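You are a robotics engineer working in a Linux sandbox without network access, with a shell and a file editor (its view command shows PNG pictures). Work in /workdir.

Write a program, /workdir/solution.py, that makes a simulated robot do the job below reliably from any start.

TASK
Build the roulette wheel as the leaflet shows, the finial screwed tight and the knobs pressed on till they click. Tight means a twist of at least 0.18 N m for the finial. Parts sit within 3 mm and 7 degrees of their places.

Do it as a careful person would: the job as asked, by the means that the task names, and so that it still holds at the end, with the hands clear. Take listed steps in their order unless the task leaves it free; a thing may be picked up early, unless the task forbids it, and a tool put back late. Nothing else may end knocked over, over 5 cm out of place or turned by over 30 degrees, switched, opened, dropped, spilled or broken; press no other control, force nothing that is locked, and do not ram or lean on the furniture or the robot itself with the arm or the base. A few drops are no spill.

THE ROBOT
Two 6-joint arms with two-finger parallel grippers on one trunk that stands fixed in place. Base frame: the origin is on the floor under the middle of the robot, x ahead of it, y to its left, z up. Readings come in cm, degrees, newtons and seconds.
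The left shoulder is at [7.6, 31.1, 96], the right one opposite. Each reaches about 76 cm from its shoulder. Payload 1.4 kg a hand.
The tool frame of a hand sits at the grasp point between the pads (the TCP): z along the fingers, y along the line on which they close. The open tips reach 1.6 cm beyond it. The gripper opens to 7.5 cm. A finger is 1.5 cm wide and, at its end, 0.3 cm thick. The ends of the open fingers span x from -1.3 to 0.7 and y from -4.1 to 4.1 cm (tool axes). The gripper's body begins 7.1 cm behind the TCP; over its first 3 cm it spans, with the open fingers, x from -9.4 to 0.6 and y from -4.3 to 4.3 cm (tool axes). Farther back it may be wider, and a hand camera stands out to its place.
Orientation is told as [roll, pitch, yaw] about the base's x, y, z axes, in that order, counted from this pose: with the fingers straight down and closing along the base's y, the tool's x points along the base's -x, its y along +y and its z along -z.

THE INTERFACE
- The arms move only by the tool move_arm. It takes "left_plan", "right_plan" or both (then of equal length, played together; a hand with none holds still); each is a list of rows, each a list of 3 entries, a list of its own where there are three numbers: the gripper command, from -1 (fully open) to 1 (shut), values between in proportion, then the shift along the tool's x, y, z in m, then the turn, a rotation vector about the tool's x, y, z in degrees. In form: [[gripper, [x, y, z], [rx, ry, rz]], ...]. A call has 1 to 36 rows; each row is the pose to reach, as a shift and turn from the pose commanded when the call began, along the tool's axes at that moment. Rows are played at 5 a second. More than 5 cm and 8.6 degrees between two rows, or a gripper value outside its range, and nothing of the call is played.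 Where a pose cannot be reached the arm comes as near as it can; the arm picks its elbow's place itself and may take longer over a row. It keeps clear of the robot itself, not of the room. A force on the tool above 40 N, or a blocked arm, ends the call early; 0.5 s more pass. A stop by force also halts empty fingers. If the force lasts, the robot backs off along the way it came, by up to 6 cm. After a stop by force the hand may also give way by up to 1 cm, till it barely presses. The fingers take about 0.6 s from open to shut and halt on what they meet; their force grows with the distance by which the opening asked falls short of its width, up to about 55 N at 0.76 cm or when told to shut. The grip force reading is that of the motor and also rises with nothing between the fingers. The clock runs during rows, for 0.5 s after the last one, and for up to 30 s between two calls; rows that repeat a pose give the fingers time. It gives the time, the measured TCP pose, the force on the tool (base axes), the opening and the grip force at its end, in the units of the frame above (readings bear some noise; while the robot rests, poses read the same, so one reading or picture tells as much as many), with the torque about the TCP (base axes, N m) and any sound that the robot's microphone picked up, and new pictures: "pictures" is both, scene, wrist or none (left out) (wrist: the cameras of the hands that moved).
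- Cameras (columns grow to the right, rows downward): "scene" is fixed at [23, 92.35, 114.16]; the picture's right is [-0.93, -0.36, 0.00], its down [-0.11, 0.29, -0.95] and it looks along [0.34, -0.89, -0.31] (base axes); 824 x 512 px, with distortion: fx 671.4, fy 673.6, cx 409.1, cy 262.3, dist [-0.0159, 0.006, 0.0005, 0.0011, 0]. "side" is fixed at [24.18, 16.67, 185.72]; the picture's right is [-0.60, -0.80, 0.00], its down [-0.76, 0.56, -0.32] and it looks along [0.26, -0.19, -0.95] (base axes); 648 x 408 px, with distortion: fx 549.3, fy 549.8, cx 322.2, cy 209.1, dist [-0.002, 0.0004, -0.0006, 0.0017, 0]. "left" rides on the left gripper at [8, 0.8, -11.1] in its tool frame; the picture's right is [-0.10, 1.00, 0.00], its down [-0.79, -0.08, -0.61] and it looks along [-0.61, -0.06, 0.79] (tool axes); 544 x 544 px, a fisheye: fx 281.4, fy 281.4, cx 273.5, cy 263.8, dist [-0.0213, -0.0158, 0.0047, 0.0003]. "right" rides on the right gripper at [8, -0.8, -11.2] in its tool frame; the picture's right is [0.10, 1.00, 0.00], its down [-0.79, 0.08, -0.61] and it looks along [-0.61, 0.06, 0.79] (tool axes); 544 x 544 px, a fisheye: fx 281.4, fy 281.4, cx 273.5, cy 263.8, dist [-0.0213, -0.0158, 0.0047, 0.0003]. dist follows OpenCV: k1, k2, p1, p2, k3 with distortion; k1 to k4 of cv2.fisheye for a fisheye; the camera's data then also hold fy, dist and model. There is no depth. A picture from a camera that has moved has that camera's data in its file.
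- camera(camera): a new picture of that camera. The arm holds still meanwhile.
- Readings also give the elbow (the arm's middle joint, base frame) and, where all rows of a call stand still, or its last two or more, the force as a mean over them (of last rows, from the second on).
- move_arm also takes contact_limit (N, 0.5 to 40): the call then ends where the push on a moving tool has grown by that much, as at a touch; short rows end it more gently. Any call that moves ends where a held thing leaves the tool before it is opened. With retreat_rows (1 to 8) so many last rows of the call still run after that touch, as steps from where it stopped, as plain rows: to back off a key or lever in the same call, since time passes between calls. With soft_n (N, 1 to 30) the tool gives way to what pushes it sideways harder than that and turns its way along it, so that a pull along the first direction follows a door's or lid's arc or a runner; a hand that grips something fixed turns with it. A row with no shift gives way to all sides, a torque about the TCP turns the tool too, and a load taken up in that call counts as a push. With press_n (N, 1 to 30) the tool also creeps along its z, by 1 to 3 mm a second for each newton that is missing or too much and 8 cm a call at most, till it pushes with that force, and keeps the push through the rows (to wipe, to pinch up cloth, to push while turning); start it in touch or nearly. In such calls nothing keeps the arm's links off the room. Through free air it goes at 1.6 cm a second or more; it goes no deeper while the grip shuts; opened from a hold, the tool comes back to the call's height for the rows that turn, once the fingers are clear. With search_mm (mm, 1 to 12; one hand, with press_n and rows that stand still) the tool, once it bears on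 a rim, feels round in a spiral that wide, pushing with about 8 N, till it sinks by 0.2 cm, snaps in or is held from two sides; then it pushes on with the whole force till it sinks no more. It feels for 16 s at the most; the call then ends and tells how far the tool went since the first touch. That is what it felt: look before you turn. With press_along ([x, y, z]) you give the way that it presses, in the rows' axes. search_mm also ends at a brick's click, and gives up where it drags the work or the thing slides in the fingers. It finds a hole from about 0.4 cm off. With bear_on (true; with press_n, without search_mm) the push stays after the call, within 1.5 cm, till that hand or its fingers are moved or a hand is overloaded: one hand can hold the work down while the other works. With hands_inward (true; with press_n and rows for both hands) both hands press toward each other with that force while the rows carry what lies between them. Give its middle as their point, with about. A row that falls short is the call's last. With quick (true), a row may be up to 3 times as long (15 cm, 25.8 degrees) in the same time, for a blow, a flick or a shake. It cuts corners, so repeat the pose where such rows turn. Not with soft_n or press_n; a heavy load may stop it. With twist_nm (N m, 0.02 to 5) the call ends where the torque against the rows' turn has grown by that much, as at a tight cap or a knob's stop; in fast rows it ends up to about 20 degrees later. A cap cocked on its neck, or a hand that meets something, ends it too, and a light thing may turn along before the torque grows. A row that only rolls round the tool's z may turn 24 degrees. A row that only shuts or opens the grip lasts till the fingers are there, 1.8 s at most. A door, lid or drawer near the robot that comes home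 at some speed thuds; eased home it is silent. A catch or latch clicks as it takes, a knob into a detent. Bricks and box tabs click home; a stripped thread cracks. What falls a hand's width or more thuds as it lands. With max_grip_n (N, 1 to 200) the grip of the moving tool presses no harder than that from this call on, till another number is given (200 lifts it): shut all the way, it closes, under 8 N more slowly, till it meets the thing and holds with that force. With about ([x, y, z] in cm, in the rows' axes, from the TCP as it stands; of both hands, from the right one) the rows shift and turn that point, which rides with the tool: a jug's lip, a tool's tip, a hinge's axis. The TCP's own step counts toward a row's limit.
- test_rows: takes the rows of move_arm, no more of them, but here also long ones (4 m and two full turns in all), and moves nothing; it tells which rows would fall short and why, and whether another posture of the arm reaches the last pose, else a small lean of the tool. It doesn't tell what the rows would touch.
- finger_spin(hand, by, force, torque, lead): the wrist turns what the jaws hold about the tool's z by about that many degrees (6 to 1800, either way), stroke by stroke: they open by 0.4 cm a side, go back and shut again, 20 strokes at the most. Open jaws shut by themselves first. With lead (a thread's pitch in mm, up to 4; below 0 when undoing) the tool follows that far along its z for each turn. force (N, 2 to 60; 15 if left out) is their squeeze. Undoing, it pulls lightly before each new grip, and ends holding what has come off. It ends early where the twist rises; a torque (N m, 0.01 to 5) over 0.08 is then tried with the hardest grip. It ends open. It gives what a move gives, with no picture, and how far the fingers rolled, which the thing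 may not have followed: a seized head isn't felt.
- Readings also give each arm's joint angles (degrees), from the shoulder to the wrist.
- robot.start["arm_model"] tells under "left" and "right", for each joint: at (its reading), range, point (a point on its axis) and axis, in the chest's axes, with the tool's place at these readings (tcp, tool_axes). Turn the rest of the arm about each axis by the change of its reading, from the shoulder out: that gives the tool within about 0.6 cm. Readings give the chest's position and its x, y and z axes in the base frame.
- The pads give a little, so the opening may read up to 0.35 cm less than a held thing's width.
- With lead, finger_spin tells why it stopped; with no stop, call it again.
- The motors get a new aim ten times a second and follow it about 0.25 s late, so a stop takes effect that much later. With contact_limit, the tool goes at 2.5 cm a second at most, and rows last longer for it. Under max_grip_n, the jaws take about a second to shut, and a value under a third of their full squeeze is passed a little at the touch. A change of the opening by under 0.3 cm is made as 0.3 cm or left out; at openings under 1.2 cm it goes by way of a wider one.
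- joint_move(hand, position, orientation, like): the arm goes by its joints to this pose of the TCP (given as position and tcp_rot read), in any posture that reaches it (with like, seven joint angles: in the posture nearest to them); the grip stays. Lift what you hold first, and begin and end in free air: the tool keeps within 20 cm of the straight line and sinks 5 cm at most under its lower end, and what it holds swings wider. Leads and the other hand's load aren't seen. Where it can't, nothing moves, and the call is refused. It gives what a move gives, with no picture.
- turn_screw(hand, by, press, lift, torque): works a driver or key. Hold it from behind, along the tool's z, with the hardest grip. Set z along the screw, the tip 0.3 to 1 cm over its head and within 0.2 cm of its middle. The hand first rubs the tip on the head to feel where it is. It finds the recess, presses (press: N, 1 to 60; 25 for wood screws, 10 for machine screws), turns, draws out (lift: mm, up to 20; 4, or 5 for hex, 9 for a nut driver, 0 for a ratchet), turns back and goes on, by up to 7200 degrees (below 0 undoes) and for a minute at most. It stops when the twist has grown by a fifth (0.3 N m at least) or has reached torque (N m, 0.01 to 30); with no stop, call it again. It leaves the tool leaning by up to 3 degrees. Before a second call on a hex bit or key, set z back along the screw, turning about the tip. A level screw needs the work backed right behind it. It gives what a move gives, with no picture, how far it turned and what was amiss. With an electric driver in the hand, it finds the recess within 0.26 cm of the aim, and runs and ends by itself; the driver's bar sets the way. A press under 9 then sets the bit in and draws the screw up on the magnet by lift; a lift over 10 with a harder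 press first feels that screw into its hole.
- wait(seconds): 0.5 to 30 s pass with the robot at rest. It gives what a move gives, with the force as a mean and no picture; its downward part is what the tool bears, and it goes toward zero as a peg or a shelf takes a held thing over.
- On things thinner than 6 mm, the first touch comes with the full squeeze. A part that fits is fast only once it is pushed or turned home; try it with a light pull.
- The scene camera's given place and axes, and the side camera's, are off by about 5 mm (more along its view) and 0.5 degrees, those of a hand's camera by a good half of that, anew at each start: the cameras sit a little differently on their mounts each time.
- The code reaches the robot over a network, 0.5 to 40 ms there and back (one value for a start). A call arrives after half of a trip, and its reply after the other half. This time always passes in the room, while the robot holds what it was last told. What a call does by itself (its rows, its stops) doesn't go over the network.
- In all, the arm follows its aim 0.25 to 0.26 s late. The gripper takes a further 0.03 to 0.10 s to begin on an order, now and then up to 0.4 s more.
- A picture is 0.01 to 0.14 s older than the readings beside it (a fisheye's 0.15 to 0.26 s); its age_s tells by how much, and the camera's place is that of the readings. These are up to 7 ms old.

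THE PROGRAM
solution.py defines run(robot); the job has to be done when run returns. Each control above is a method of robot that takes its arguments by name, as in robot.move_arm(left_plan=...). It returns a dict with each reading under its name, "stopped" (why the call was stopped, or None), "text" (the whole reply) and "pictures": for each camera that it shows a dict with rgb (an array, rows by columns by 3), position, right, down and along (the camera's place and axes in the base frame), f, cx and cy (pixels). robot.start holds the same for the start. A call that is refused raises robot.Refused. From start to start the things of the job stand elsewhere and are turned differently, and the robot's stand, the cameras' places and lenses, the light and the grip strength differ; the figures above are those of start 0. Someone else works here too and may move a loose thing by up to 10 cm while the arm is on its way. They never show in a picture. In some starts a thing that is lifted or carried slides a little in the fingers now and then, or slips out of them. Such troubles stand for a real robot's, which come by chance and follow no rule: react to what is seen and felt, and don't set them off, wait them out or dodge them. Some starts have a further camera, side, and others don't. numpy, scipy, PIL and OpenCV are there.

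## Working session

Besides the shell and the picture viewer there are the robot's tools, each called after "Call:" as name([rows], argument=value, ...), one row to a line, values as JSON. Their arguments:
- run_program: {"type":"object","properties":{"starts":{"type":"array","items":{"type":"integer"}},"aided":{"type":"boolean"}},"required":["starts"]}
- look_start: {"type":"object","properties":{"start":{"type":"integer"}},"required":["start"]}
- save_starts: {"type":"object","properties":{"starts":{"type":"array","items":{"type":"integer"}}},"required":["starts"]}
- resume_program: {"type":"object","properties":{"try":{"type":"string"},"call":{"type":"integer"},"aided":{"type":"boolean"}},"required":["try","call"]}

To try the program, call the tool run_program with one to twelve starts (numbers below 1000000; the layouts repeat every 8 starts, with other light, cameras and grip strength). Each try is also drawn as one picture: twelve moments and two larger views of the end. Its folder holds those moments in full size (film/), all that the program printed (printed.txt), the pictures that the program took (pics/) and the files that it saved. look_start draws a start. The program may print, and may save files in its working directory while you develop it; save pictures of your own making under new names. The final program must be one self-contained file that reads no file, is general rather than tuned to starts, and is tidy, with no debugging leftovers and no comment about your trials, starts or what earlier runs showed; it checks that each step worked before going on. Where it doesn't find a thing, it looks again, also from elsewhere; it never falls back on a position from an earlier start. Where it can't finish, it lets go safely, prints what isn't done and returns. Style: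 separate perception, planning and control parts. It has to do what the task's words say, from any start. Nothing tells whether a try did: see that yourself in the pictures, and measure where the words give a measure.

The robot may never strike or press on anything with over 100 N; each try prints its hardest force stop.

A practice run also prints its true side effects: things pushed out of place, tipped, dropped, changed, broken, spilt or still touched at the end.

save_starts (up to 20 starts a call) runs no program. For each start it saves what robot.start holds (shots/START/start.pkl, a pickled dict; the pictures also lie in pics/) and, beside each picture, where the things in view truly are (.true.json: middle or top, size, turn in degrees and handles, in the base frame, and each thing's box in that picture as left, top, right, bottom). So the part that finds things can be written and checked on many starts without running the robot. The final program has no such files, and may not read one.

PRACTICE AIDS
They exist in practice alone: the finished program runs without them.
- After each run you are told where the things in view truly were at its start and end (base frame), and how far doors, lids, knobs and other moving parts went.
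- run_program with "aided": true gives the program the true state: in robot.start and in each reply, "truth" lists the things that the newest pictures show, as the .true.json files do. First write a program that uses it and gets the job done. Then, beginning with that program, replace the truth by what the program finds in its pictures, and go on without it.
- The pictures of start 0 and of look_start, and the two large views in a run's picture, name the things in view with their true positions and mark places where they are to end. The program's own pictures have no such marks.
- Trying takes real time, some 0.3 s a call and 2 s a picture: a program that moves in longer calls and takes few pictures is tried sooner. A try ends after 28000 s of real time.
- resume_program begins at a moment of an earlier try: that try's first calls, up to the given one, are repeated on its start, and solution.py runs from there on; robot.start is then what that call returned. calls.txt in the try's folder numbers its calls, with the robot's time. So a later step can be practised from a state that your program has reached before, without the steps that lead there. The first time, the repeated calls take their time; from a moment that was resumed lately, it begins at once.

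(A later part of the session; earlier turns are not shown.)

```bash
cd /workdir; ls; wc -l src/*; ls dev
```

```text
__pycache__
dev
m1.png
m2.png
old
pics
runs
shots
solution.py
src
start0
    24 src/00_head.py
   280 src/10_geometry.py
   310 src/20_models.py
   232 src/30_vision.py
   203 src/35_calibration.py
   193 src/37_table.py
   134 src/39_world.py
   106 src/40_strays.py
   159 src/50_space.py
   227 src/52_grasps.py
   188 src/53_wheel.py
    73 src/55_views.py
   160 src/60_arm.py
   111 src/70_cell.py
    73 src/75_seeker.py
   193 src/80_fitter.py
   166 src/85_turner.py
   172 src/90_job.py
  3004 total
a1.py
a2.py
a3.py
a4.py
a5.py
a6.py
ba.py
ba_finger.py
base0.py
base1.py
bl.py
bowl18.pkl
bowlfit.py
build.sh
cal18.py
camlib.py
core0.py
cross_an.py
cross_data.py
cu.py
dd.py
e1.py
e2.py
e_.py
ed.py
ent.py
err18.pkl
errfit.py
errfit2.py
exp.py
exp2.py
extra1.py
extra2.py
extra3.py
final.py
finger3d.py
fit_rotor.py
fit_tray.py
held_an.py
held_data.py
hull.py
kin18.pkl
kin_probe.py
lib.py
lp.py
mem.py
mont.py
plate.py
plate2.py
plate_R.pkl
probe_an.py
pv.py
q1.py
q2.py
rp.py
sk.py
src_045
src_046
src_054
stiff.py
surveys.pkl
sv.py
sv_043_start112.pkl
sv_043_start113.pkl
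sv_043_start114.pkl
sv_043_start115.pkl
sv_043_start116.pkl
sv_043_start117.pkl
sv_044_start118.pkl
sv_044_start119.pkl
sv_044_start120.pkl
sv_044_start121.pkl
sv_044_start122.pkl
sv_044_start123.pkl
sv_044_start124.pkl
sv_044_start125.pkl
sv_044_start126.pkl
sv_044_start127.pkl
sv_044_start128.pkl
sv_044_start129.pkl
sv_045_start130.pkl
sv_045_start131.pkl
sv_045_start132.pkl
sv_045_start133.pkl
sv_045_start136.pkl
sv_045_start137.pkl
t1.py
t10.py
t10a.out
t10b.out
t11.py
t12.py
t13.py
t14.py
t15.py
t16.py
t17.out
t17.py
t18.py
t19.py
t2.py
t20.py
t21.py
t22.py
t23.py
t24.py
t25.py
t26.py
t27.py
t28.py
t29.py
t3.py
t30.py
t31.py
t32.py
t33.py
t4.py
t5.py
t6.py
t7.py
t8.py
t9.py
t_kin.py
t_kin2.py
t_mount.py
t_spot.py
tail.py
tr.sh
v1.py
w.sh
```

```bash
cd /workdir; cat src/75_seeker.py; cat src/40_strays.py
```

```text
class Seeker:
    """Finds a part that has fallen or been moved, however it lies, and lists it again."""

    def __init__(self, cell):
        self.cell, self.world = cell, cell.world

    def views(self, point, poses_for, floor=0.0):
        """Views from the poses that a function gives for an arm's space; the nearer arm is asked first."""
        views = []
        for arm in sorted(self.cell.arms, key=lambda arm: length(point - arm.model.base)):
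            if len(views) < 2:
                poses = poses_for(Space(self.world, arm, floor=floor))
                views += [shot.view() for shot in self.cell.shots_from(arm, poses, floor, openings=[OPEN])]
        return views

    def close_views(self, thing):
        return self.views(thing.point, lambda space: close_poses(space, thing, 3))

    def examine(self, kind, spot):
        """Looks closely at a spot; gives True if the part is there."""
        world = self.world
        homes = [home for home in world.homes(kind) if apart(home.pose, frame(spot)) < 1.5]
        guess = homes[0] if homes else Thing(kind, frame(spot))
        views = self.close_views(guess)
        if not views:
            return False
        keep_dev(world, views, spot, kind)
        if homes and is_at_home(world, views, guess):
            part = Thing(kind, guess.pose) if kind is A_KNOB else guess
        else:
            part = fit_stray(world, views, kind, spot)
        if part:
            world.things = [part] + [thing for thing in world.things
                                     if thing.kind is not A_STRANGER or apart(thing.pose, part.pose) > 3]
        return part is not None

    def search_round(self, kind, point):
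        """Looks first in a seat that is close to a point, and then at whatever stands out round about."""
        spots = [home.point for home in self.world.homes(kind) if apart(home.pose, frame(point)) < 2]
        if any(self.examine(kind, spot) for spot in spots):
            return True
        middle = frame((max(point[0], 28), point[1], self.world.height))
        views = self.views(point, lambda space: calibration_poses(space, middle, 4), floor=6)
        ground = Ground(self.world, point)
        spots = ground.spots(views)[:3]
        keep_dev(self.world, views, point, kind)
        return any(self.examine(kind, spot) for spot in spots)

    def take_stock(self):
        shots = self.cell.overview()
        self.cell.find_bowl(shots)
        self.world.take_stock(shots)

    def find(self, kind, point):
        """Seeks a part round the point where it was last, and then everywhere."""
        world = self.world
        if kind in (A_ROTOR, A_CROSS) and apart(frame(point), world.bowl.pose) > 15:
            self.take_stock()
            if world.loose(kind):
                return
        if not self.search_round(kind, point):
            self.search_table(kind)

    def search_table(self, kind):
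        """Seeks the parts of a kind all over the table, and then in the bowl and on the tray."""
        world = self.world
        self.take_stock()
        if len(world.loose(kind)) >= world.still_to_fit().count(kind):
            return
        if any(self.examine(kind, stranger.point) for stranger in world.loose(A_STRANGER)):
            return
        if not any(self.search_round(kind, thing.point) for thing in [world.bowl] + world.loose(A_TRAY)):
            raise Trouble(f"the {kind.name} is nowhere to be seen")
# ---- parts that have gone astray -------------------------------------------------------

class Ground:
    """The surfaces round a point on which a part may have come to lie: table, bowl, rotor and tray."""

    PACE, REACH = 0.25, 17.0

    def __init__(self, world, centre):
        self.world, steps = world, np.arange(-self.REACH, self.REACH, self.PACE)
        self.points = np.dstack([*np.meshgrid(centre[0] + steps, centre[1] + steps),
                                 np.full((len(steps),) * 2, world.height)])
        self.supports = [thing for thing in world.things if thing.kind in (A_BOWL, A_ROTOR, A_TRAY)]
        self.owners = np.full(self.points.shape[:2], -1)
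        for (number, thing), level in itertools.product(enumerate(self.supports), np.arange(0.05, 6, 0.1)):
            inside = thing.kind.shape.distance(localise(thing.pose, self.points) * (1, 1, 0) + level * UP) <= 0
            inside &= thing.point[2] + level > self.points[..., 2]
            self.points[inside, 2], self.owners[inside] = thing.point[2] + level + 0.05, number
        self.smooth = ~np.any([self._pattern(thing) for thing in self.supports], axis=0)

    def _pattern(self, thing):
        """The cells at which a surface has sharp corners of its own: slots, holes, pockets and the like."""
        local = localise(thing.pose, self.points)
        radii = np.hypot(local[..., 0], local[..., 1])
        if thing.kind is A_ROTOR:
            return (radii < 2.2) | (np.abs(radii - 7.4) < 2.3)
        places, reach = (SLOTS, (1.3, 0.95)) if thing.kind is A_BOWL else (TRAY_HOLES, (0.95, 0.65))
        marks = [(np.abs(localise(place, local)[..., :2]) < reach).all(axis=2) for place in places]
        return np.any(marks, axis=0) | (radii < 1.1) & (thing.kind is A_BOWL)

    def _layers(self, view):
        """For each cell: how much a view counts, how unlike its surface the hue is, and how sharp the corners are."""
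        known = [thing for thing in self.world.things if thing.kind is not A_STRANGER]
        blockers = [(thing.kind.shape, thing.pose, 0.2 if thing in self.supports else 0.4) for thing in known]
        seen = view.shows(self.points.reshape(-1, 3) + 0.35 * UP, blockers).reshape(self.owners.shape)
        seen &= (self.owners >= 0) | self.world.table.carries(self.points, 0.7)
        pixels = view.project(self.points + 0.35 * UP)
        odd, hues, slopes = (sample(image, pixels, cv2.INTER_LINEAR)
                             for image in (view.oddness, view.hues(), view.structure(1.5)))
        for number, thing in enumerate(self.supports):
            own = seen & (self.owners == number)
            radii = np.linalg.norm((self.points[own] - thing.point)[:, :2], axis=1) * (thing.kind is not A_TRAY)
            odd[own] = unlike_the_rest(hues[own], self.points[own], radii)
        total, uneven, skew = cv2.split(self.blurred(slopes * (seen & self.smooth)[..., None], 0.4))
        steepness = unit(view.eye - self.points)[..., 2] ** 4
        return seen * steepness * np.array([np.ones_like(odd), odd, np.sqrt(np.abs(total - np.hypot(uneven, skew)))])

    def blurred(self, cells, width):
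        return cv2.GaussianBlur(cells, (0, 0), width / self.PACE)

    def spots(self, views):
        """The points at which the views agree that something unknown lies, the most marked first."""
        weight, odd, corners = sum(map(self._layers, views)) + np.zeros((3, *self.owners.shape))
        odd, corners = odd / (weight + 0.15), corners / (weight + 0.15)
        self.odd, self.corners, self.weight = odd, corners, weight
        odd, corners = (np.maximum(self.blurred(cue, 0.45) - self.blurred(cue, 2.5), 0) for cue in (odd, corners))
        self.marked = marked = np.where(self.smooth, np.sqrt(20 * corners * (odd + 0.1)), 0.5 * odd)
        peaks = (marked >= cv2.dilate(marked, disc(2 / self.PACE))) & (marked > 0.12)
        note("marks", np.c_[self.points[peaks], marked[peaks]][np.argsort(-marked[peaks])][:5].round(2).tolist())
        return self.points[peaks][np.argsort(-marked[peaks])]


def unlike_the_rest(hues, points, radii):
    """From 0 to 1, how rare the hue of each point of a round surface is elsewhere at about its radius."""
    far, rings = np.zeros(len(hues)), np.round(radii * 2) / 2
    for ring in np.unique(rings):
        own, pool = rings == ring, np.flatnonzero(np.abs(radii - ring) < 0.6)
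        pool = pool[::1 + len(pool) // 300]
        misfits = np.square((hues[own, None] - hues[pool]) / (0.1, 0.1, 0.35)).sum(axis=2)
        misfits[np.linalg.norm(points[own, None] - points[pool], axis=2) < 2.5] = np.inf
        far[own] = np.nan_to_num(np.sort(misfits, axis=1)[:, len(pool) // 30], posinf=0)
    return far ** 2 / (1 + far ** 2)


def fit_in_views(world, views, thing, doubt):
    """Fits a thing to several views at once; gives its pose and how well the views bear that out."""
    tracker = Tracker(world, thing, doubt)
    for view in views * 2:
        tracker.update(view, quiet=True)
    matches = [locate(view, thing.kind.shape, tracker.pose, spread(0.15, 0.1, DEG, DEG), world.blockers(thing))
               for view in views]
    shares = [match.share + 1e-6 for match in matches]
    return tracker.pose, np.average([match.score for match in matches], weights=shares) * min(1, 2.5 * max(shares))


def is_at_home(world, views, home):
    """Whether some views show a part sitting in a seat or in a hole of the tray."""
    pose, score = fit_in_views(world, views, home, spread(0.3, 0.2, 3 * DEG, 3 * DEG))
    step = step_between(home.pose, pose)
    note("home", home.kind.name, score, step / np.repeat([1, DEG], 3))
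    play = 1.8 if home.kind is A_FINIAL else 1.0
    return score > 0.72 and length(step[:2]) < 0.6 and abs(step[2]) < 0.4 * play and tilt_of(pose) < 7 * DEG * play


def fit_stray(world, views, kind, spot):
    """A part of a kind, standing or lying near a spot as best explains some views; None if it is not there."""
    doubt, fits = spread(0.5, 0.2, 6 * DEG, 8 * DEG), []
    blockers = world.blockers(Thing(kind, frame(spot)))
    for axes in (np.eye(3), *kind.falls):
        poses = [kind.resting(spot, rot_z(yaw * DEG) @ axes) for yaw in range(0, 360, 15)]
        poses.sort(key=lambda pose: -sum(search(view, kind.shape, pose, doubt, blockers).score for view in views))
        fits += [fit_in_views(world, views, Thing(kind, pose), doubt) for pose in poses[:4]]
    pose, score = max(fits, key=lambda fit: fit[1])
    note("stray", kind.name, spot, pose[:3, 3], pose[:3, 2], np.array([fit[1] for fit in fits]))
    if score < 0.7:
        return None
    return Thing(kind, pose if tilt_of(pose) > 7 * DEG else upright(pose[:3, 3], yaw_of(pose)))
```

```bash
cd /workdir; cat src/00_head.py src/10_geometry.py src/20_models.py
```

```text
"""Builds the roulette wheel with two arms, guided by the hand cameras.

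Lengths are in cm and angles in radians; a pose is a 4 x 4 matrix in the base frame.
The file has five parts: geometry, models, perception, planning and control.
"""
import itertools
import math
from contextlib import suppress
from dataclasses import dataclass, field
from functools import cached_property, lru_cache

import cv2
import numpy as np
from scipy.optimize import linear_sum_assignment
from scipy.spatial import ConvexHull
from scipy.spatial.transform import Rotation

DEG = math.pi / 180
SIDES = ("left", "right")
AHEAD, UP = np.array([1.0, 0.0, 0.0]), np.array([0.0, 0.0, 1.0])


class Trouble(Exception):
    """A step cannot be done as things stand."""
# ======================================================================================
# Geometry
# ======================================================================================

def rot_x(angle):
    c, s = math.cos(angle), math.sin(angle)
    return np.array([[1, 0, 0], [0, c, -s], [0, s, c]])


def rot_y(angle):
    c, s = math.cos(angle), math.sin(angle)
    return np.array([[c, 0, s], [0, 1, 0], [-s, 0, c]])


def rot_z(angle):
    c, s = math.cos(angle), math.sin(angle)
    return np.array([[c, -s, 0], [s, c, 0], [0, 0, 1]])


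def rotation(vector):
    return cv2.Rodrigues(np.asarray(vector, float))[0]


def rotation_vector(matrix):
    cosine = (np.trace(matrix) - 1) / 2
    if cosine < -0.9:
        return Rotation.from_matrix(matrix).as_rotvec()
    axis = np.array([matrix[2, 1] - matrix[1, 2], matrix[0, 2] - matrix[2, 0], matrix[1, 0] - matrix[0, 1]]) / 2
    sine = math.sqrt(axis @ axis)
    return axis * (math.atan2(sine, cosine) / sine) if sine > 1e-12 else axis


def frame(place=(0, 0, 0), axes=None):
    pose = np.eye(4)
    pose[:3, 3] = place
    if axes is not None:
        pose[:3, :3] = axes
    return pose


def upright(place, yaw=0.0):
    return frame(place, rot_z(yaw))


def inverse(pose):
    return frame(-pose[:3, 3] @ pose[:3, :3], pose[:3, :3].T)


def carry(pose, points):
    """Takes points from the pose's own axes to the outer ones."""
    return np.asarray(points) @ pose[:3, :3].T + pose[:3, 3]


def localise(pose, points):
    """Takes points from the outer axes to the pose's own."""
    return (np.asarray(points) - pose[:3, 3]) @ pose[:3, :3]


def nudged(pose, step):
    """Shifts a pose by step[:3] and turns it about its origin by step[3:], in the outer axes."""
    return frame(pose[:3, 3] + step[:3], rotation(step[3:]) @ pose[:3, :3])


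def step_between(start, end):
    return np.concatenate([end[:3, 3] - start[:3, 3], rotation_vector(end[:3, :3] @ start[:3, :3].T)])


def shifted(pose, shift):
    return frame(pose[:3, 3] + shift, pose[:3, :3])


def raised(pose, height):
    return shifted(pose, height * UP)


def swung(pose, centre, angle):
    """Turns a pose about the vertical through a point."""
    return upright(centre, angle) @ shifted(pose, -np.asarray(centre))


def yaw_of(pose):
    return math.atan2(pose[1, 0] - pose[0, 1], pose[0, 0] + pose[1, 1])


def tilt_of(pose):
    return math.acos(min(1.0, max(-1.0, pose[2, 2])))


def wrapped(angle, period=2 * math.pi):
    return (angle + period / 2) % period - period / 2


def heading(vector):
    return math.atan2(vector[1], vector[0])


def direction(angle):
    return np.array([math.cos(angle), math.sin(angle), 0.0])


def length(vector):
    return float(np.linalg.norm(vector))


def unit(vectors):
    return vectors / (np.linalg.norm(vectors, axis=-1, keepdims=True) + 1e-12)


def apart(first, second):
    """The level distance between two poses."""
    return length(first[:2, 3] - second[:2, 3])


def spread(shift, height, tilt, yaw):
    """The covariance of a pose that is known to within these amounts."""
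    return np.diag(np.square([shift, shift, height, tilt, tilt, yaw]))


def spread_in(axes, deviations):
    """The covariance of a pose from its six deviations along and about the given axes."""
    both = np.kron(np.eye(2), axes)
    return both @ np.diag(np.square(deviations)) @ both.T


# ---- solids --------------------------------------------------------------------------
# A solid tells how far points are from it and which lines of sight it cuts, and it gives
# the edges seen from an eye as rows of (point, tangent, colour step across the edge).
# Its lumps are sets of points whose hulls together make up its silhouette, less what
# shows through both ends of its bore.

ANY_STEP = (0, 0, 0)


def edge_rows(points, tangents, step=ANY_STEP):
    rows = np.empty((len(points), 9))
    rows[:, :3], rows[:, 3:6], rows[:, 6:] = points, tangents, step
    return rows


def line_edge(start, end, spacing, step=ANY_STEP):
    start, end = np.asarray(start, float), np.asarray(end, float)
    count = max(1, round(length(end - start) / spacing) - 1)
    along = np.arange(1, count + 1)[:, None] / (count + 1)
    return edge_rows(start + along * (end - start), unit(end - start), step)


def ring_edge(radius, height, spacing, step=ANY_STEP):
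    angles = np.linspace(0, 2 * math.pi, int(np.clip(2 * math.pi * radius / spacing, 8, 140)), endpoint=False)
    c, s = np.cos(angles), np.sin(angles)
    return edge_rows(np.c_[radius * c, radius * s, height + 0 * c], np.c_[-s, c, 0 * c], step)


class Lathe:
    """A solid of revolution. Its outline of (radius, height) runs outward along the bottom.

    rings are the corners of the outline that show as edges, limbs those that show only against
    the background, and flanks the stretches that do so.
    """

    def __init__(self, outline, rings=(), flanks=(), limbs=()):
        self.outline = np.array(outline, float)
        self.rings, self.flanks, self.limbs = rings, flanks, limbs
        self.radius, self.top = self.outline.max(axis=0)
        self.bottom = self.outline[:, 1].min()
        self.cell = 0.02 if self.radius < 4 else 0.04
        self.corners = np.vstack([ring_edge(radius, height, 1.5)[:, :3] for radius, height in self.outline])
        self.lumps = [np.vstack([ring_edge(radius, height, 0.3 + radius / 8)[:, :3] for radius, height in pair])
                      for pair in zip(self.outline, self.outline[1:]) if pair[1][1] > pair[0][1]]
        self.bore = [ring_edge(radius, height, 0.2)[:, :3] for radius, height in self.outline[[0, -1]] if radius]

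    @cached_property
    def grid(self):
        corners = np.round(((self.outline - (0, self.bottom - 1)) / self.cell) * 16).astype(np.int32)
        solid = np.zeros(corners.max(axis=0)[::-1] // 16 + round(1 / self.cell), np.uint8)
        cv2.fillPoly(solid, [corners], 1, shift=4)
        outside, inside = (cv2.distanceTransform(part, cv2.DIST_L2, 0) for part in (1 - solid, solid))
        return (outside - np.maximum(inside - 1, 0)) * self.cell

    def distance(self, points):
        rows, columns = self.grid.shape
        column = np.hypot(points[..., 0], points[..., 1]) / self.cell
        row = (points[..., 2] - self.bottom + 1) / self.cell
        near_column, near_row = np.minimum(column, columns - 1), np.clip(row, 0, rows - 1)
        near = self.grid[(near_row + 0.5).astype(int), (near_column + 0.5).astype(int)]
        beyond = np.hypot(column - near_column, row - near_row) * self.cell
        return np.where(beyond > 0, np.maximum(np.hypot(near, beyond), beyond + 0.98), near)

    def cuts(self, points, eye, margin):
        rays = eye - points
        far = np.linalg.norm(rays, axis=1)
        rays /= far[:, None]
        half = (self.top - self.bottom) / 2
        offset = points - (0, 0, self.bottom + half)
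        middle = -(offset * rays).sum(axis=1)
        chord = np.sqrt(np.maximum(middle ** 2 - (offset ** 2).sum(axis=1) + self.radius ** 2 + half ** 2 + 0.3, 0))
        travelled, far = np.maximum(middle - chord, 0.12), np.minimum(far, middle + chord)
        cut = np.zeros(len(points), bool)
        live = np.flatnonzero(travelled < far)
        for _ in range(40):
            if not len(live):
                break
            free = self.distance(points[live] + travelled[live, None] * rays[live]) - margin
            cut[live] = free < 0
            travelled[live] += np.maximum(free, 0.1)
            live = live[(free >= 0) & (travelled[live] < far[live])]
        return cut

    def edges(self, eye, spacing):
        found = [ring_edge(*self.outline[index], spacing) for index in self.rings]
        for index in self.limbs:
            rows = ring_edge(*self.outline[index], spacing)
            out = unit(rows[:, :2]) @ eye[:2] - self.outline[index, 0]
            facing = [rise * out > run * (eye[2] - rows[:, 2])
                      for run, rise in np.diff(self.outline[index - 1:index + 2], axis=0)]
            found.append(rows[facing[0] != facing[1]])
        for index in self.flanks:
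            (low_r, low_z), (high_r, high_z) = self.outline[index:index + 2]
            cosine = (low_r + (high_r - low_r) * (eye[2] - low_z) / (high_z - low_z)) / (length(eye[:2]) + 1e-9)
            if abs(cosine) < 0.9:
                for side in (-1, 1):
                    out = direction(heading(eye) + side * math.acos(cosine))
                    found.append(line_edge(low_r * out + low_z * UP, high_r * out + high_z * UP, spacing))
        return found


class Convex:
    """The hull of some corners; lines are the pairs of corners that show as edges."""

    def __init__(self, corners, lines=()):
        self.corners, self.lines = np.array(corners, float), lines
        self.planes = np.unique(ConvexHull(self.corners).equations.round(6), axis=0)
        self.box, self.lumps, self.bore = (self.corners.min(axis=0), self.corners.max(axis=0)), [self.corners], []

    def distance(self, points):
        beyond = np.linalg.norm(points - np.clip(points, *self.box), axis=-1)
        faces = (points @ self.planes[:, :3].T + self.planes[:, 3]).max(axis=-1)
        return np.where(faces > 0, np.maximum(faces, beyond), faces)

    def cuts(self, points, eye, margin):
        here = points @ self.planes[:, :3].T + self.planes[:, 3] - margin
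        there = self.planes[:, :3] @ eye + self.planes[:, 3] - margin
        crossing = here / (here - there + 1e-12)
        enter = np.where(here > 0, np.where(there > 0, np.inf, crossing), 0).max(axis=1)
        leave = np.where((here <= 0) & (there > 0), crossing, 1).min(axis=1)
        return enter < leave

    def edges(self, eye, spacing):
        return [line_edge(self.corners[a], self.corners[b], spacing) for a, b in self.lines]


def box(xs, ys, zs, lines=()):
    return Convex(list(itertools.product(xs, ys, zs)), lines)


class Shape:
    """A thing made of placed solids; marks(spacing) gives further edges on its surface."""

    def __init__(self, solids, marks=None):
        self.solids = [item if isinstance(item, tuple) else (item, np.eye(4)) for item in solids]
        self.marks = marks
        self.corners = np.vstack([carry(place, solid.corners) for solid, place in self.solids])
        self.lumps = [carry(place, lump) for solid, place in self.solids for lump in solid.lumps]
        self.bore = self.solids[0][0].bore
        self.extent = np.linalg.norm(self.corners, axis=1).max()

    def distance(self, points):
        return np.min([solid.distance(localise(place, points)) for solid, place in self.solids], axis=0)

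    def cuts(self, points, eye, margin):
        return np.any([solid.cuts(localise(place, points), localise(place, eye), margin)
                       for solid, place in self.solids], axis=0)

    def edges(self, eye, spacing):
        """The edges that the shape itself does not hide from the eye."""
        found = list(self.marks(spacing)) if self.marks else []
        for solid, place in self.solids:
            for rows in solid.edges(localise(place, eye), spacing):
                found.append(edge_rows(carry(place, rows[:, :3]), rows[:, 3:6] @ place[:3, :3].T, rows[:, 6:]))
        rows = np.vstack(found)
        return rows[~self.cuts(rows[:, :3], eye, -0.015)]
# ======================================================================================
# Models of the parts and of the robot. A part's origin is the middle of its underside.
# ======================================================================================

SLOT_RADIUS, SLOT_HEIGHT = 11.0, 3.93
SLOTS = [upright(SLOT_RADIUS * direction(k * 45 * DEG) + SLOT_HEIGHT * UP, (45 * k + 90 * (1 - k % 2)) * DEG)
         for k in range(8)]
DEFLECTOR_SEATS = tuple(raised(slot, -0.93) for slot in SLOTS)
PINS = [4.55 * direction(k * 90 * DEG) for k in range(4)]
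KNOB_SEATS = tuple(upright(pin + 0.5 * UP) for pin in PINS)


def rectangle_edges(place, half_length, half_width, spacing, step=ANY_STEP):
    corners = carry(place, np.array([[1, 1, 0], [-1, 1, 0], [-1, -1, 0], [1, -1, 0]]) * (half_length, half_width, 0))
    return [line_edge(a, b, spacing, step) for a, b in zip(corners, np.roll(corners, -1, axis=0))]


def bowl_rings(spacing):
    return [ring_edge(9.37, 3.58, spacing, (1, 0, 0.5)), ring_edge(12.66, 4.03, spacing, (-1, 0, -1)),
            ring_edge(14.18, 5.71, 2 * spacing, (1, 0, 1)), ring_edge(14.71, 5.71, 2 * spacing, (-1, 0, -1))]


def bowl_slots(spacing):
    return [edge for slot in SLOTS for edge in
            rectangle_edges(raised(slot, 0.04), 0.6, 0.3, min(spacing, 0.2), (1, 0, 0))
            + rectangle_edges(raised(slot, 0.04), 0.95, 0.61, min(spacing, 0.3))]


BOWL_BODY = Lathe([(0, 0), (15.15, 0), (15.15, 5.3), (14.8, 5.65), (14.0, 5.65), (12.7, 3.98), (9.4, 3.54),
                   (9.4, 1.1), (0.6, 1.1), (0.6, 4.0), (0.4, 4.3), (0, 4.3)])
BOWL = Shape([BOWL_BODY], bowl_rings)

DEFLECTOR = Shape([
    Convex([(x, y, z) for z in (0.89, 1.57) for x, y in
            ((1.3, 0), (0.45, 0.6), (-0.45, 0.6), (-1.3, 0), (-0.45, -0.6), (0.45, -0.6))]
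           + [(0.4, 0, 1.95), (-0.4, 0, 1.95)],
           [(6, 7), (7, 8), (8, 9), (9, 10), (10, 11), (11, 6), (12, 13), (12, 6), (12, 7), (12, 11),
            (13, 8), (13, 9), (13, 10)]),
    box((-0.55, 0.55), (-0.25, 0.25), (0, 0.9))])

BEARING = Shape([Lathe([(0.64, 0), (1.6, 0), (1.6, 1.0), (0.64, 1.0)], rings=(1, 2, 3), flanks=(1,))],
                lambda spacing: [ring_edge(1.35, 1.01, spacing, (0, 0, 1)), ring_edge(0.94, 1.01, spacing, (0, 0, -1))])

ROTOR = Shape([Lathe([(0, 0), (9.05, 0), (9.05, 1.3), (5.48, 1.52), (1.53, 2.58), (1.53, 4.37), (0.35, 4.37),
                      (0.35, 9.15), (0.39, 9.15), (0.39, 9.97), (0.28, 10.1), (0, 10.1)],
                     rings=(2, 4, 5, 10), flanks=(4, 6, 8))],
              lambda spacing: [ring_edge(5.48, 1.53, spacing, (-1, 0, -1))])

TURRET = Shape([Lathe([(0.42, 0), (1.6, 0), (1.6, 0.35), (1.18, 0.66), (0.96, 2.8), (1.2, 3.0), (1.2, 3.4), (0.42, 3.4)],
                      rings=(1, 2, 3, 6, 7), flanks=(3, 5))])

CROSS = Shape([Lathe([(0.51, 0), (1.2, 0), (1.2, 1.17), (0.51, 1.17)], rings=(1, 2, 3), flanks=(1,))]
              + [(solid, upright(pin, heading(pin))) for pin in PINS for solid in (
                  box((-3.4, -0.55), (-0.265, 0.265), (0.03, 0.49), [(1, 5), (3, 7), (0, 4), (2, 6)]),
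                  Lathe([(0, 0), (0.565, 0), (0.565, 0.5), (0.21, 0.5), (0.21, 1.33), (0, 1.33)],
                        rings=(1, 2, 4), flanks=(3,)))])

FINIAL = Shape([Lathe([(0, 0), (1.3, 0), (1.3, 1.36), (0.3, 2.15), (0.57, 2.76), (0.18, 3.4), (0, 3.4)],
                      rings=(1, 2, 5), flanks=(1, 2, 4), limbs=(4,))])

KNOB = Shape([Lathe([(0, 0), (0.745, 0), (0.75, 1.11), (0.665, 1.5), (0.36, 1.8), (0, 1.8)],
                    rings=(1,), flanks=(1, 2, 3), limbs=(2, 3, 4))])

TRAY_HOLES = [upright((x, y, 1.0)) for x in (-6.9, -2.3, 2.3, 6.9) for y in (-2.5, 2.5)]
TRAY = Shape([box((-8.8, 8.8), (-4.2, 4.2), (0, 1.59), [(1, 3), (3, 7), (7, 5), (5, 1), (0, 2), (2, 6), (6, 4), (4, 0)])])
OVERSIZE = Shape([Lathe([(0, 0), (2.6, 0), (2.6, 3.4), (0, 3.4)])])


@lru_cache(maxsize=32)
def bowl_shapes(filled):
    """The bowl with deflectors in the numbered slots: without its rings, and with them."""
    solids = [BOWL_BODY] + [(DEFLECTOR.solids[0][0], DEFLECTOR_SEATS[slot]) for slot in filled]
    return Shape(solids, bowl_slots), Shape(solids, lambda spacing: bowl_rings(spacing) + bowl_slots(spacing))


@lru_cache(maxsize=8)
def cross_with_knobs(pins):
    return Shape(CROSS.solids + [(KNOB.solids[0][0], KNOB_SEATS[pin]) for pin in pins])


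@dataclass(eq=False)
class Kind:
    """A kind of part, how it is gripped, and where it belongs.

    It is gripped across width, with the finger tips at tip_height over its origin; the opening then
    reads gap. Its seats count from a part of the kind base, and it first meets that part entry above them.
    Its weight is in N. Once fallen, it lies turned by one of its falls and is gripped at the height waist.
    """
    name: str
    shape: Shape
    width: float = 0.0
    gap: float = 0.0
    tip_height: float = 0.0
    base: "Kind" = None
    seats: tuple = ()
    entry: float = 0.0
    weight: float = 0.0
    falls: tuple = ()
    waist: float = 0.0

    @property
    def opening(self):
        return self.width + 1.4

    @property
    def height(self):
        return self.shape.corners[:, 2].max()

    def resting(self, point, axes):
        """Its pose when, turned to some axes, it rests on a level surface with its waist over a point."""
        return frame(point - axes[:, 2] * (self.waist, self.waist, 0) - (self.shape.corners @ axes[2]).min() * UP, axes)


def on_axis(height):
    return (upright(height * UP),)


def rolled(*angles):
    return tuple(rot_x(angle * DEG) for angle in angles)


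A_BOWL, A_TRAY, A_STRANGER = Kind("bowl", BOWL), Kind("tray", TRAY), Kind("stranger", TURRET)
A_DEFLECTOR = Kind("deflector", DEFLECTOR, 1.2, 1.07, 1.07, A_BOWL, DEFLECTOR_SEATS, 0.93, 0.1,
                   (*rolled(90, 148, 69), rot_y(50 * DEG)), 1.23)
A_BEARING = Kind("bearing", BEARING, 3.2, 2.87, 0.2, A_BOWL, on_axis(1.0), 3.3, 0.4, rolled(90), 0.9)
A_ROTOR = Kind("rotor", ROTOR, 0.7, 0.7, 6.3, A_BOWL, on_axis(2.0), 2.3, 4.35)
A_TURRET = Kind("turret", TURRET, 2.4, 2.06, 1.2, A_ROTOR, on_axis(4.4), 5.7, 0.9, rolled(98, 180), 3.0)
A_CROSS = Kind("cross", CROSS, 2.4, 2.15, 0.25, A_ROTOR, on_axis(7.8), 2.3, 0.7)
A_FINIAL = Kind("finial", FINIAL, 2.6, 2.45, 0.3, A_ROTOR, on_axis(9.7), 0.4, 0.55, rolled(90), 0.9)
A_KNOB = Kind("knob", KNOB, 1.5, 1.39, 0.3, A_CROSS, KNOB_SEATS, 0.83, 0.1, rolled(90), 0.85)
LEAFLET_ORDER = (A_DEFLECTOR, A_BEARING, A_ROTOR, A_TURRET, A_CROSS, A_FINIAL, A_KNOB)
SMALL_KINDS = (A_BEARING, A_TURRET, A_FINIAL, A_KNOB)

FINIAL_TIGHT, THREAD_PITCH = 9.0, 0.125
ROTOR_PIVOT, ROTOR_PLAY = 1.6, 4.4 * DEG


@dataclass(eq=False)
class Thing:
    """A thing, or a seat for one. Its place counts from the thing that it is on, if any."""
    kind: Kind
    place: np.ndarray
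    on: "Thing" = None

    @property
    def pose(self):
        return self.place if self.on is None else self.on.pose @ self.place

    @property
    def point(self):
        return self.pose[:3, 3]

    @property
    def root(self):
        return self if self.on is None else self.on.root

    @property
    def fallen(self):
        return tilt_of(self.place) > 3 * DEG

    @property
    def underside(self):
        return carry(self.pose, self.kind.shape.corners)[:, 2].min()

    def found_at(self, pose):
        """Takes over a measured pose; what the thing is on shifts with it."""
        if self.fallen:
            self.place = pose
        else:
            self.root.place = shifted(self.root.place, pose[:3, 3] - self.point)
            self.place = swung(self.place, self.place[:3, 3], yaw_of(pose) - yaw_of(self.pose))


# ---- the hand, in the tool's axes ------------------------------------------------------

OPEN, FINGER_FRONT, FINGER_TIP = 7.5, 0.55, 1.65
FINGER_BACK = [(0.334, 1.37), (0.555, 0.17), (0.73, -0.93), (1.027, -1.73), (1.53, -2.93), (2.19, -4.53)]


def finger_slant(z):
    return -0.58 - 0.89 * (FINGER_TIP - z)


def finger_piece(side, sections):
    return Convex([(x, side * y, z) for z, thickness in sections
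                   for x in (FINGER_FRONT, finger_slant(z)) for y in (0.03, 0.03 + thickness)])


FINGER_PIECES = [(side, finger_piece(side, sections)) for side in (-1, 1)
                 for sections in ([(FINGER_TIP, 0.3), (-0.8, 0.735)], [(-0.8, 0.735), (-6.5, 3.0)])]


def fingers(gap):
    return Shape([(piece, frame((0, side * gap / 2, 0))) for side, piece in FINGER_PIECES])


class FingerLines:
    """The outline of the open fingers as their own camera sees it."""

    def __init__(self, gap):
        self.gap = gap

    def edges(self, eye, spacing):
        found = []
        for side in (-1, 1):
            back = [(FINGER_FRONT + 0.02, y, z) for y, z in FINGER_BACK]
            lines = [(a, b, spacing) for a, b in zip(back, back[1:])]
            lines += [((-1.24, 0.06, 1.27), (-3.36, 0.06, -1.83), spacing),
                      ((FINGER_FRONT, 0.06, 0.9), (FINGER_FRONT, 0.06, -4.1), spacing),
                      ((FINGER_FRONT, 0.08, FINGER_TIP), (FINGER_FRONT, 0.28, FINGER_TIP), 0.05)]
            for *ends, pace in lines:
                found.append(line_edge(*(np.add(ends, (0, self.gap / 2, 0)) * (1, side, 1)), pace))
        return np.vstack(found)


@lru_cache(maxsize=64)
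def hand_balls(gap):
    """Balls (x, y, z, radius) that cover the hand, its camera and the camera's bracket."""
    balls = [(x, side * (gap / 2 + y), z, 0.03 + 0.06 * (FINGER_TIP - z))
             for thickness, z in [(0.3, FINGER_TIP), (0.43, 0.9), *FINGER_BACK[1:], (2.15, -6.5)]
             for x in np.linspace(finger_slant(z), FINGER_FRONT, 3 if z > -2 else 5)
             for y in ((0.1, thickness) if z > -1 else (thickness,)) for side in (-1, 1)]
    balls += [(x, y, -8.6, 2.0) for x in (-8.2, -5.6, -3.0, -0.6) for y in (-3.0, 0, 3.0)]
    balls += [(8, y, -11.1, 1.9) for y in (-0.8, 0.8)]
    return np.array(balls + [(5, 0, -13, 2), (1.5, 0, -14, 2), (-4.4, 0, -12, 3.6), (-4.4, 0, -16.6, 4.2)])


# ---- the arm ---------------------------------------------------------------------------

UPPER_ARM, FOREARM, WRIST_LINK = 26.4, np.array([24.5, 0.0, 6.0]), 7.4
SHOULDER_OUT, HAND_OFFSET = 2.0, np.array([4.4, 0.0, 16.63])
FLANGE_TO_TOOL = np.array([[0.0, 0, 1], [0, 1, 0], [-1, 0, 0]])
HAND_DOWN = np.diag([-1.0, 1, -1])
JOINT_LOW = np.array([-140, -40, -70, -86, -86, -116]) * DEG
JOINT_HIGH = np.array([140, 116, 83, 86, 86, 116]) * DEG
STIFFNESS, MOST_GIVE = np.array([80, 80, 80, 10, 10, 10.0]), 8.0
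PLATE = Shape([box((-8, 16), (-42, 42), (79, 85.2))])
PLATE_IN_SIGHT = (Shape([box((-8, 15.8), (-42, 42), (80, 86.3))]), np.eye(4), 0.45)
PLATE_AT_WORST = box((-8, 17.8), (-42, 42), (84, 87))


def hand_axes(yaw, lean=0.0):
    """Fingers down and closing across the yaw, their tips leaning out along it."""
    return rot_z(yaw) @ rot_y(-lean) @ HAND_DOWN


def hand_yaw(pose):
    return heading(pose[:3, 1]) - math.pi / 2


def hand_lean(pose):
    return math.atan2(pose[:3, 2] @ direction(hand_yaw(pose)), -pose[2, 2])


def plate_gap(reading):
    """How far the robot takes a hand to be from its shoulder plate; it reckons with open fingers."""
    balls = hand_balls(OPEN)
    return (PLATE.distance(carry(reading, balls[:, :3])) - balls[:, 3]).min() if reading[0, 3] < 34 else np.inf


def behind_plate(eye, point):
    """Whether the shoulder plate, whose place is not well known, may hide a point."""
    return PLATE_AT_WORST.cuts(point[None], eye, 0.3)[0]


def arm_points(base, joints):
    """The shoulder, elbow, pitch joint and wrist, and the tool's axes."""
    swing = rot_z(joints[0])
    shoulder = base + swing[:, 0] * SHOULDER_OUT
    elbow = shoulder + swing @ rot_y(joints[1])[:, 2] * UPPER_ARM
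    pitch = elbow + swing @ rot_y(joints[1] + joints[2]) @ FOREARM
    axes = swing @ rot_y(joints[1] + joints[2] + joints[3])
    wrist = pitch + axes[:, 0] * WRIST_LINK
    return shoulder, elbow, pitch, wrist, axes @ rot_z(joints[4]) @ rot_x(joints[5]) @ FLANGE_TO_TOOL


def tool_pose(base, joints):
    *_, wrist, axes = arm_points(base, joints)
    return frame(wrist + axes @ HAND_OFFSET, axes)


def joints_for(base, pose, stretch=False):
    """The joint angles, elbow up, that put the tool at a pose; if it is too far, None or the stretched arm."""
    wrist = pose[:3, 3] - pose[:3, :3] @ HAND_OFFSET - base
    swing = heading(wrist)
    axes = rot_z(-swing) @ pose[:3, :3] @ FLANGE_TO_TOOL.T
    pitch = math.atan2(-axes[2, 0], axes[0, 0])
    out = math.hypot(wrist[0], wrist[1]) - SHOULDER_OUT - WRIST_LINK * math.cos(pitch)
    up = wrist[2] + WRIST_LINK * math.sin(pitch)
    forearm = math.hypot(FOREARM[0], FOREARM[2])
    cosine = (out ** 2 + up ** 2 - UPPER_ARM ** 2 - forearm ** 2) / (2 * UPPER_ARM * forearm)
    if abs(cosine) > 1 and not stretch:
        return None
    bend = math.acos(min(1.0, max(-1.0, cosine)))
    shoulder = math.atan2(out, up) - math.atan2(forearm * math.sin(bend), UPPER_ARM + forearm * cosine)
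    elbow = bend - math.atan2(FOREARM[0], FOREARM[2])
    return np.array([swing, shoulder, elbow, pitch - shoulder - elbow,
                     math.asin(min(1.0, max(-1.0, axes[1, 0]))), math.atan2(-axes[1, 2], axes[1, 1])])


def upper_arm_balls(base, joints):
    return np.c_[np.linspace(*arm_points(base, joints)[:2], 7), [6.2] * 7]


def arm_balls(base, joints):
    """Balls that cover the forearm and the wrist with its motor."""
    _, elbow, pitch, wrist, _ = arm_points(base, joints)
    outward = (rot_z(joints[0]) @ rot_y(joints[1:4].sum()))[:, 2]
    centres = [*np.linspace(elbow, pitch, 6), wrist + 3.5 * outward, wrist + 7 * outward]
    return np.c_[centres, [4.5] * 6 + [4, 4]]
```

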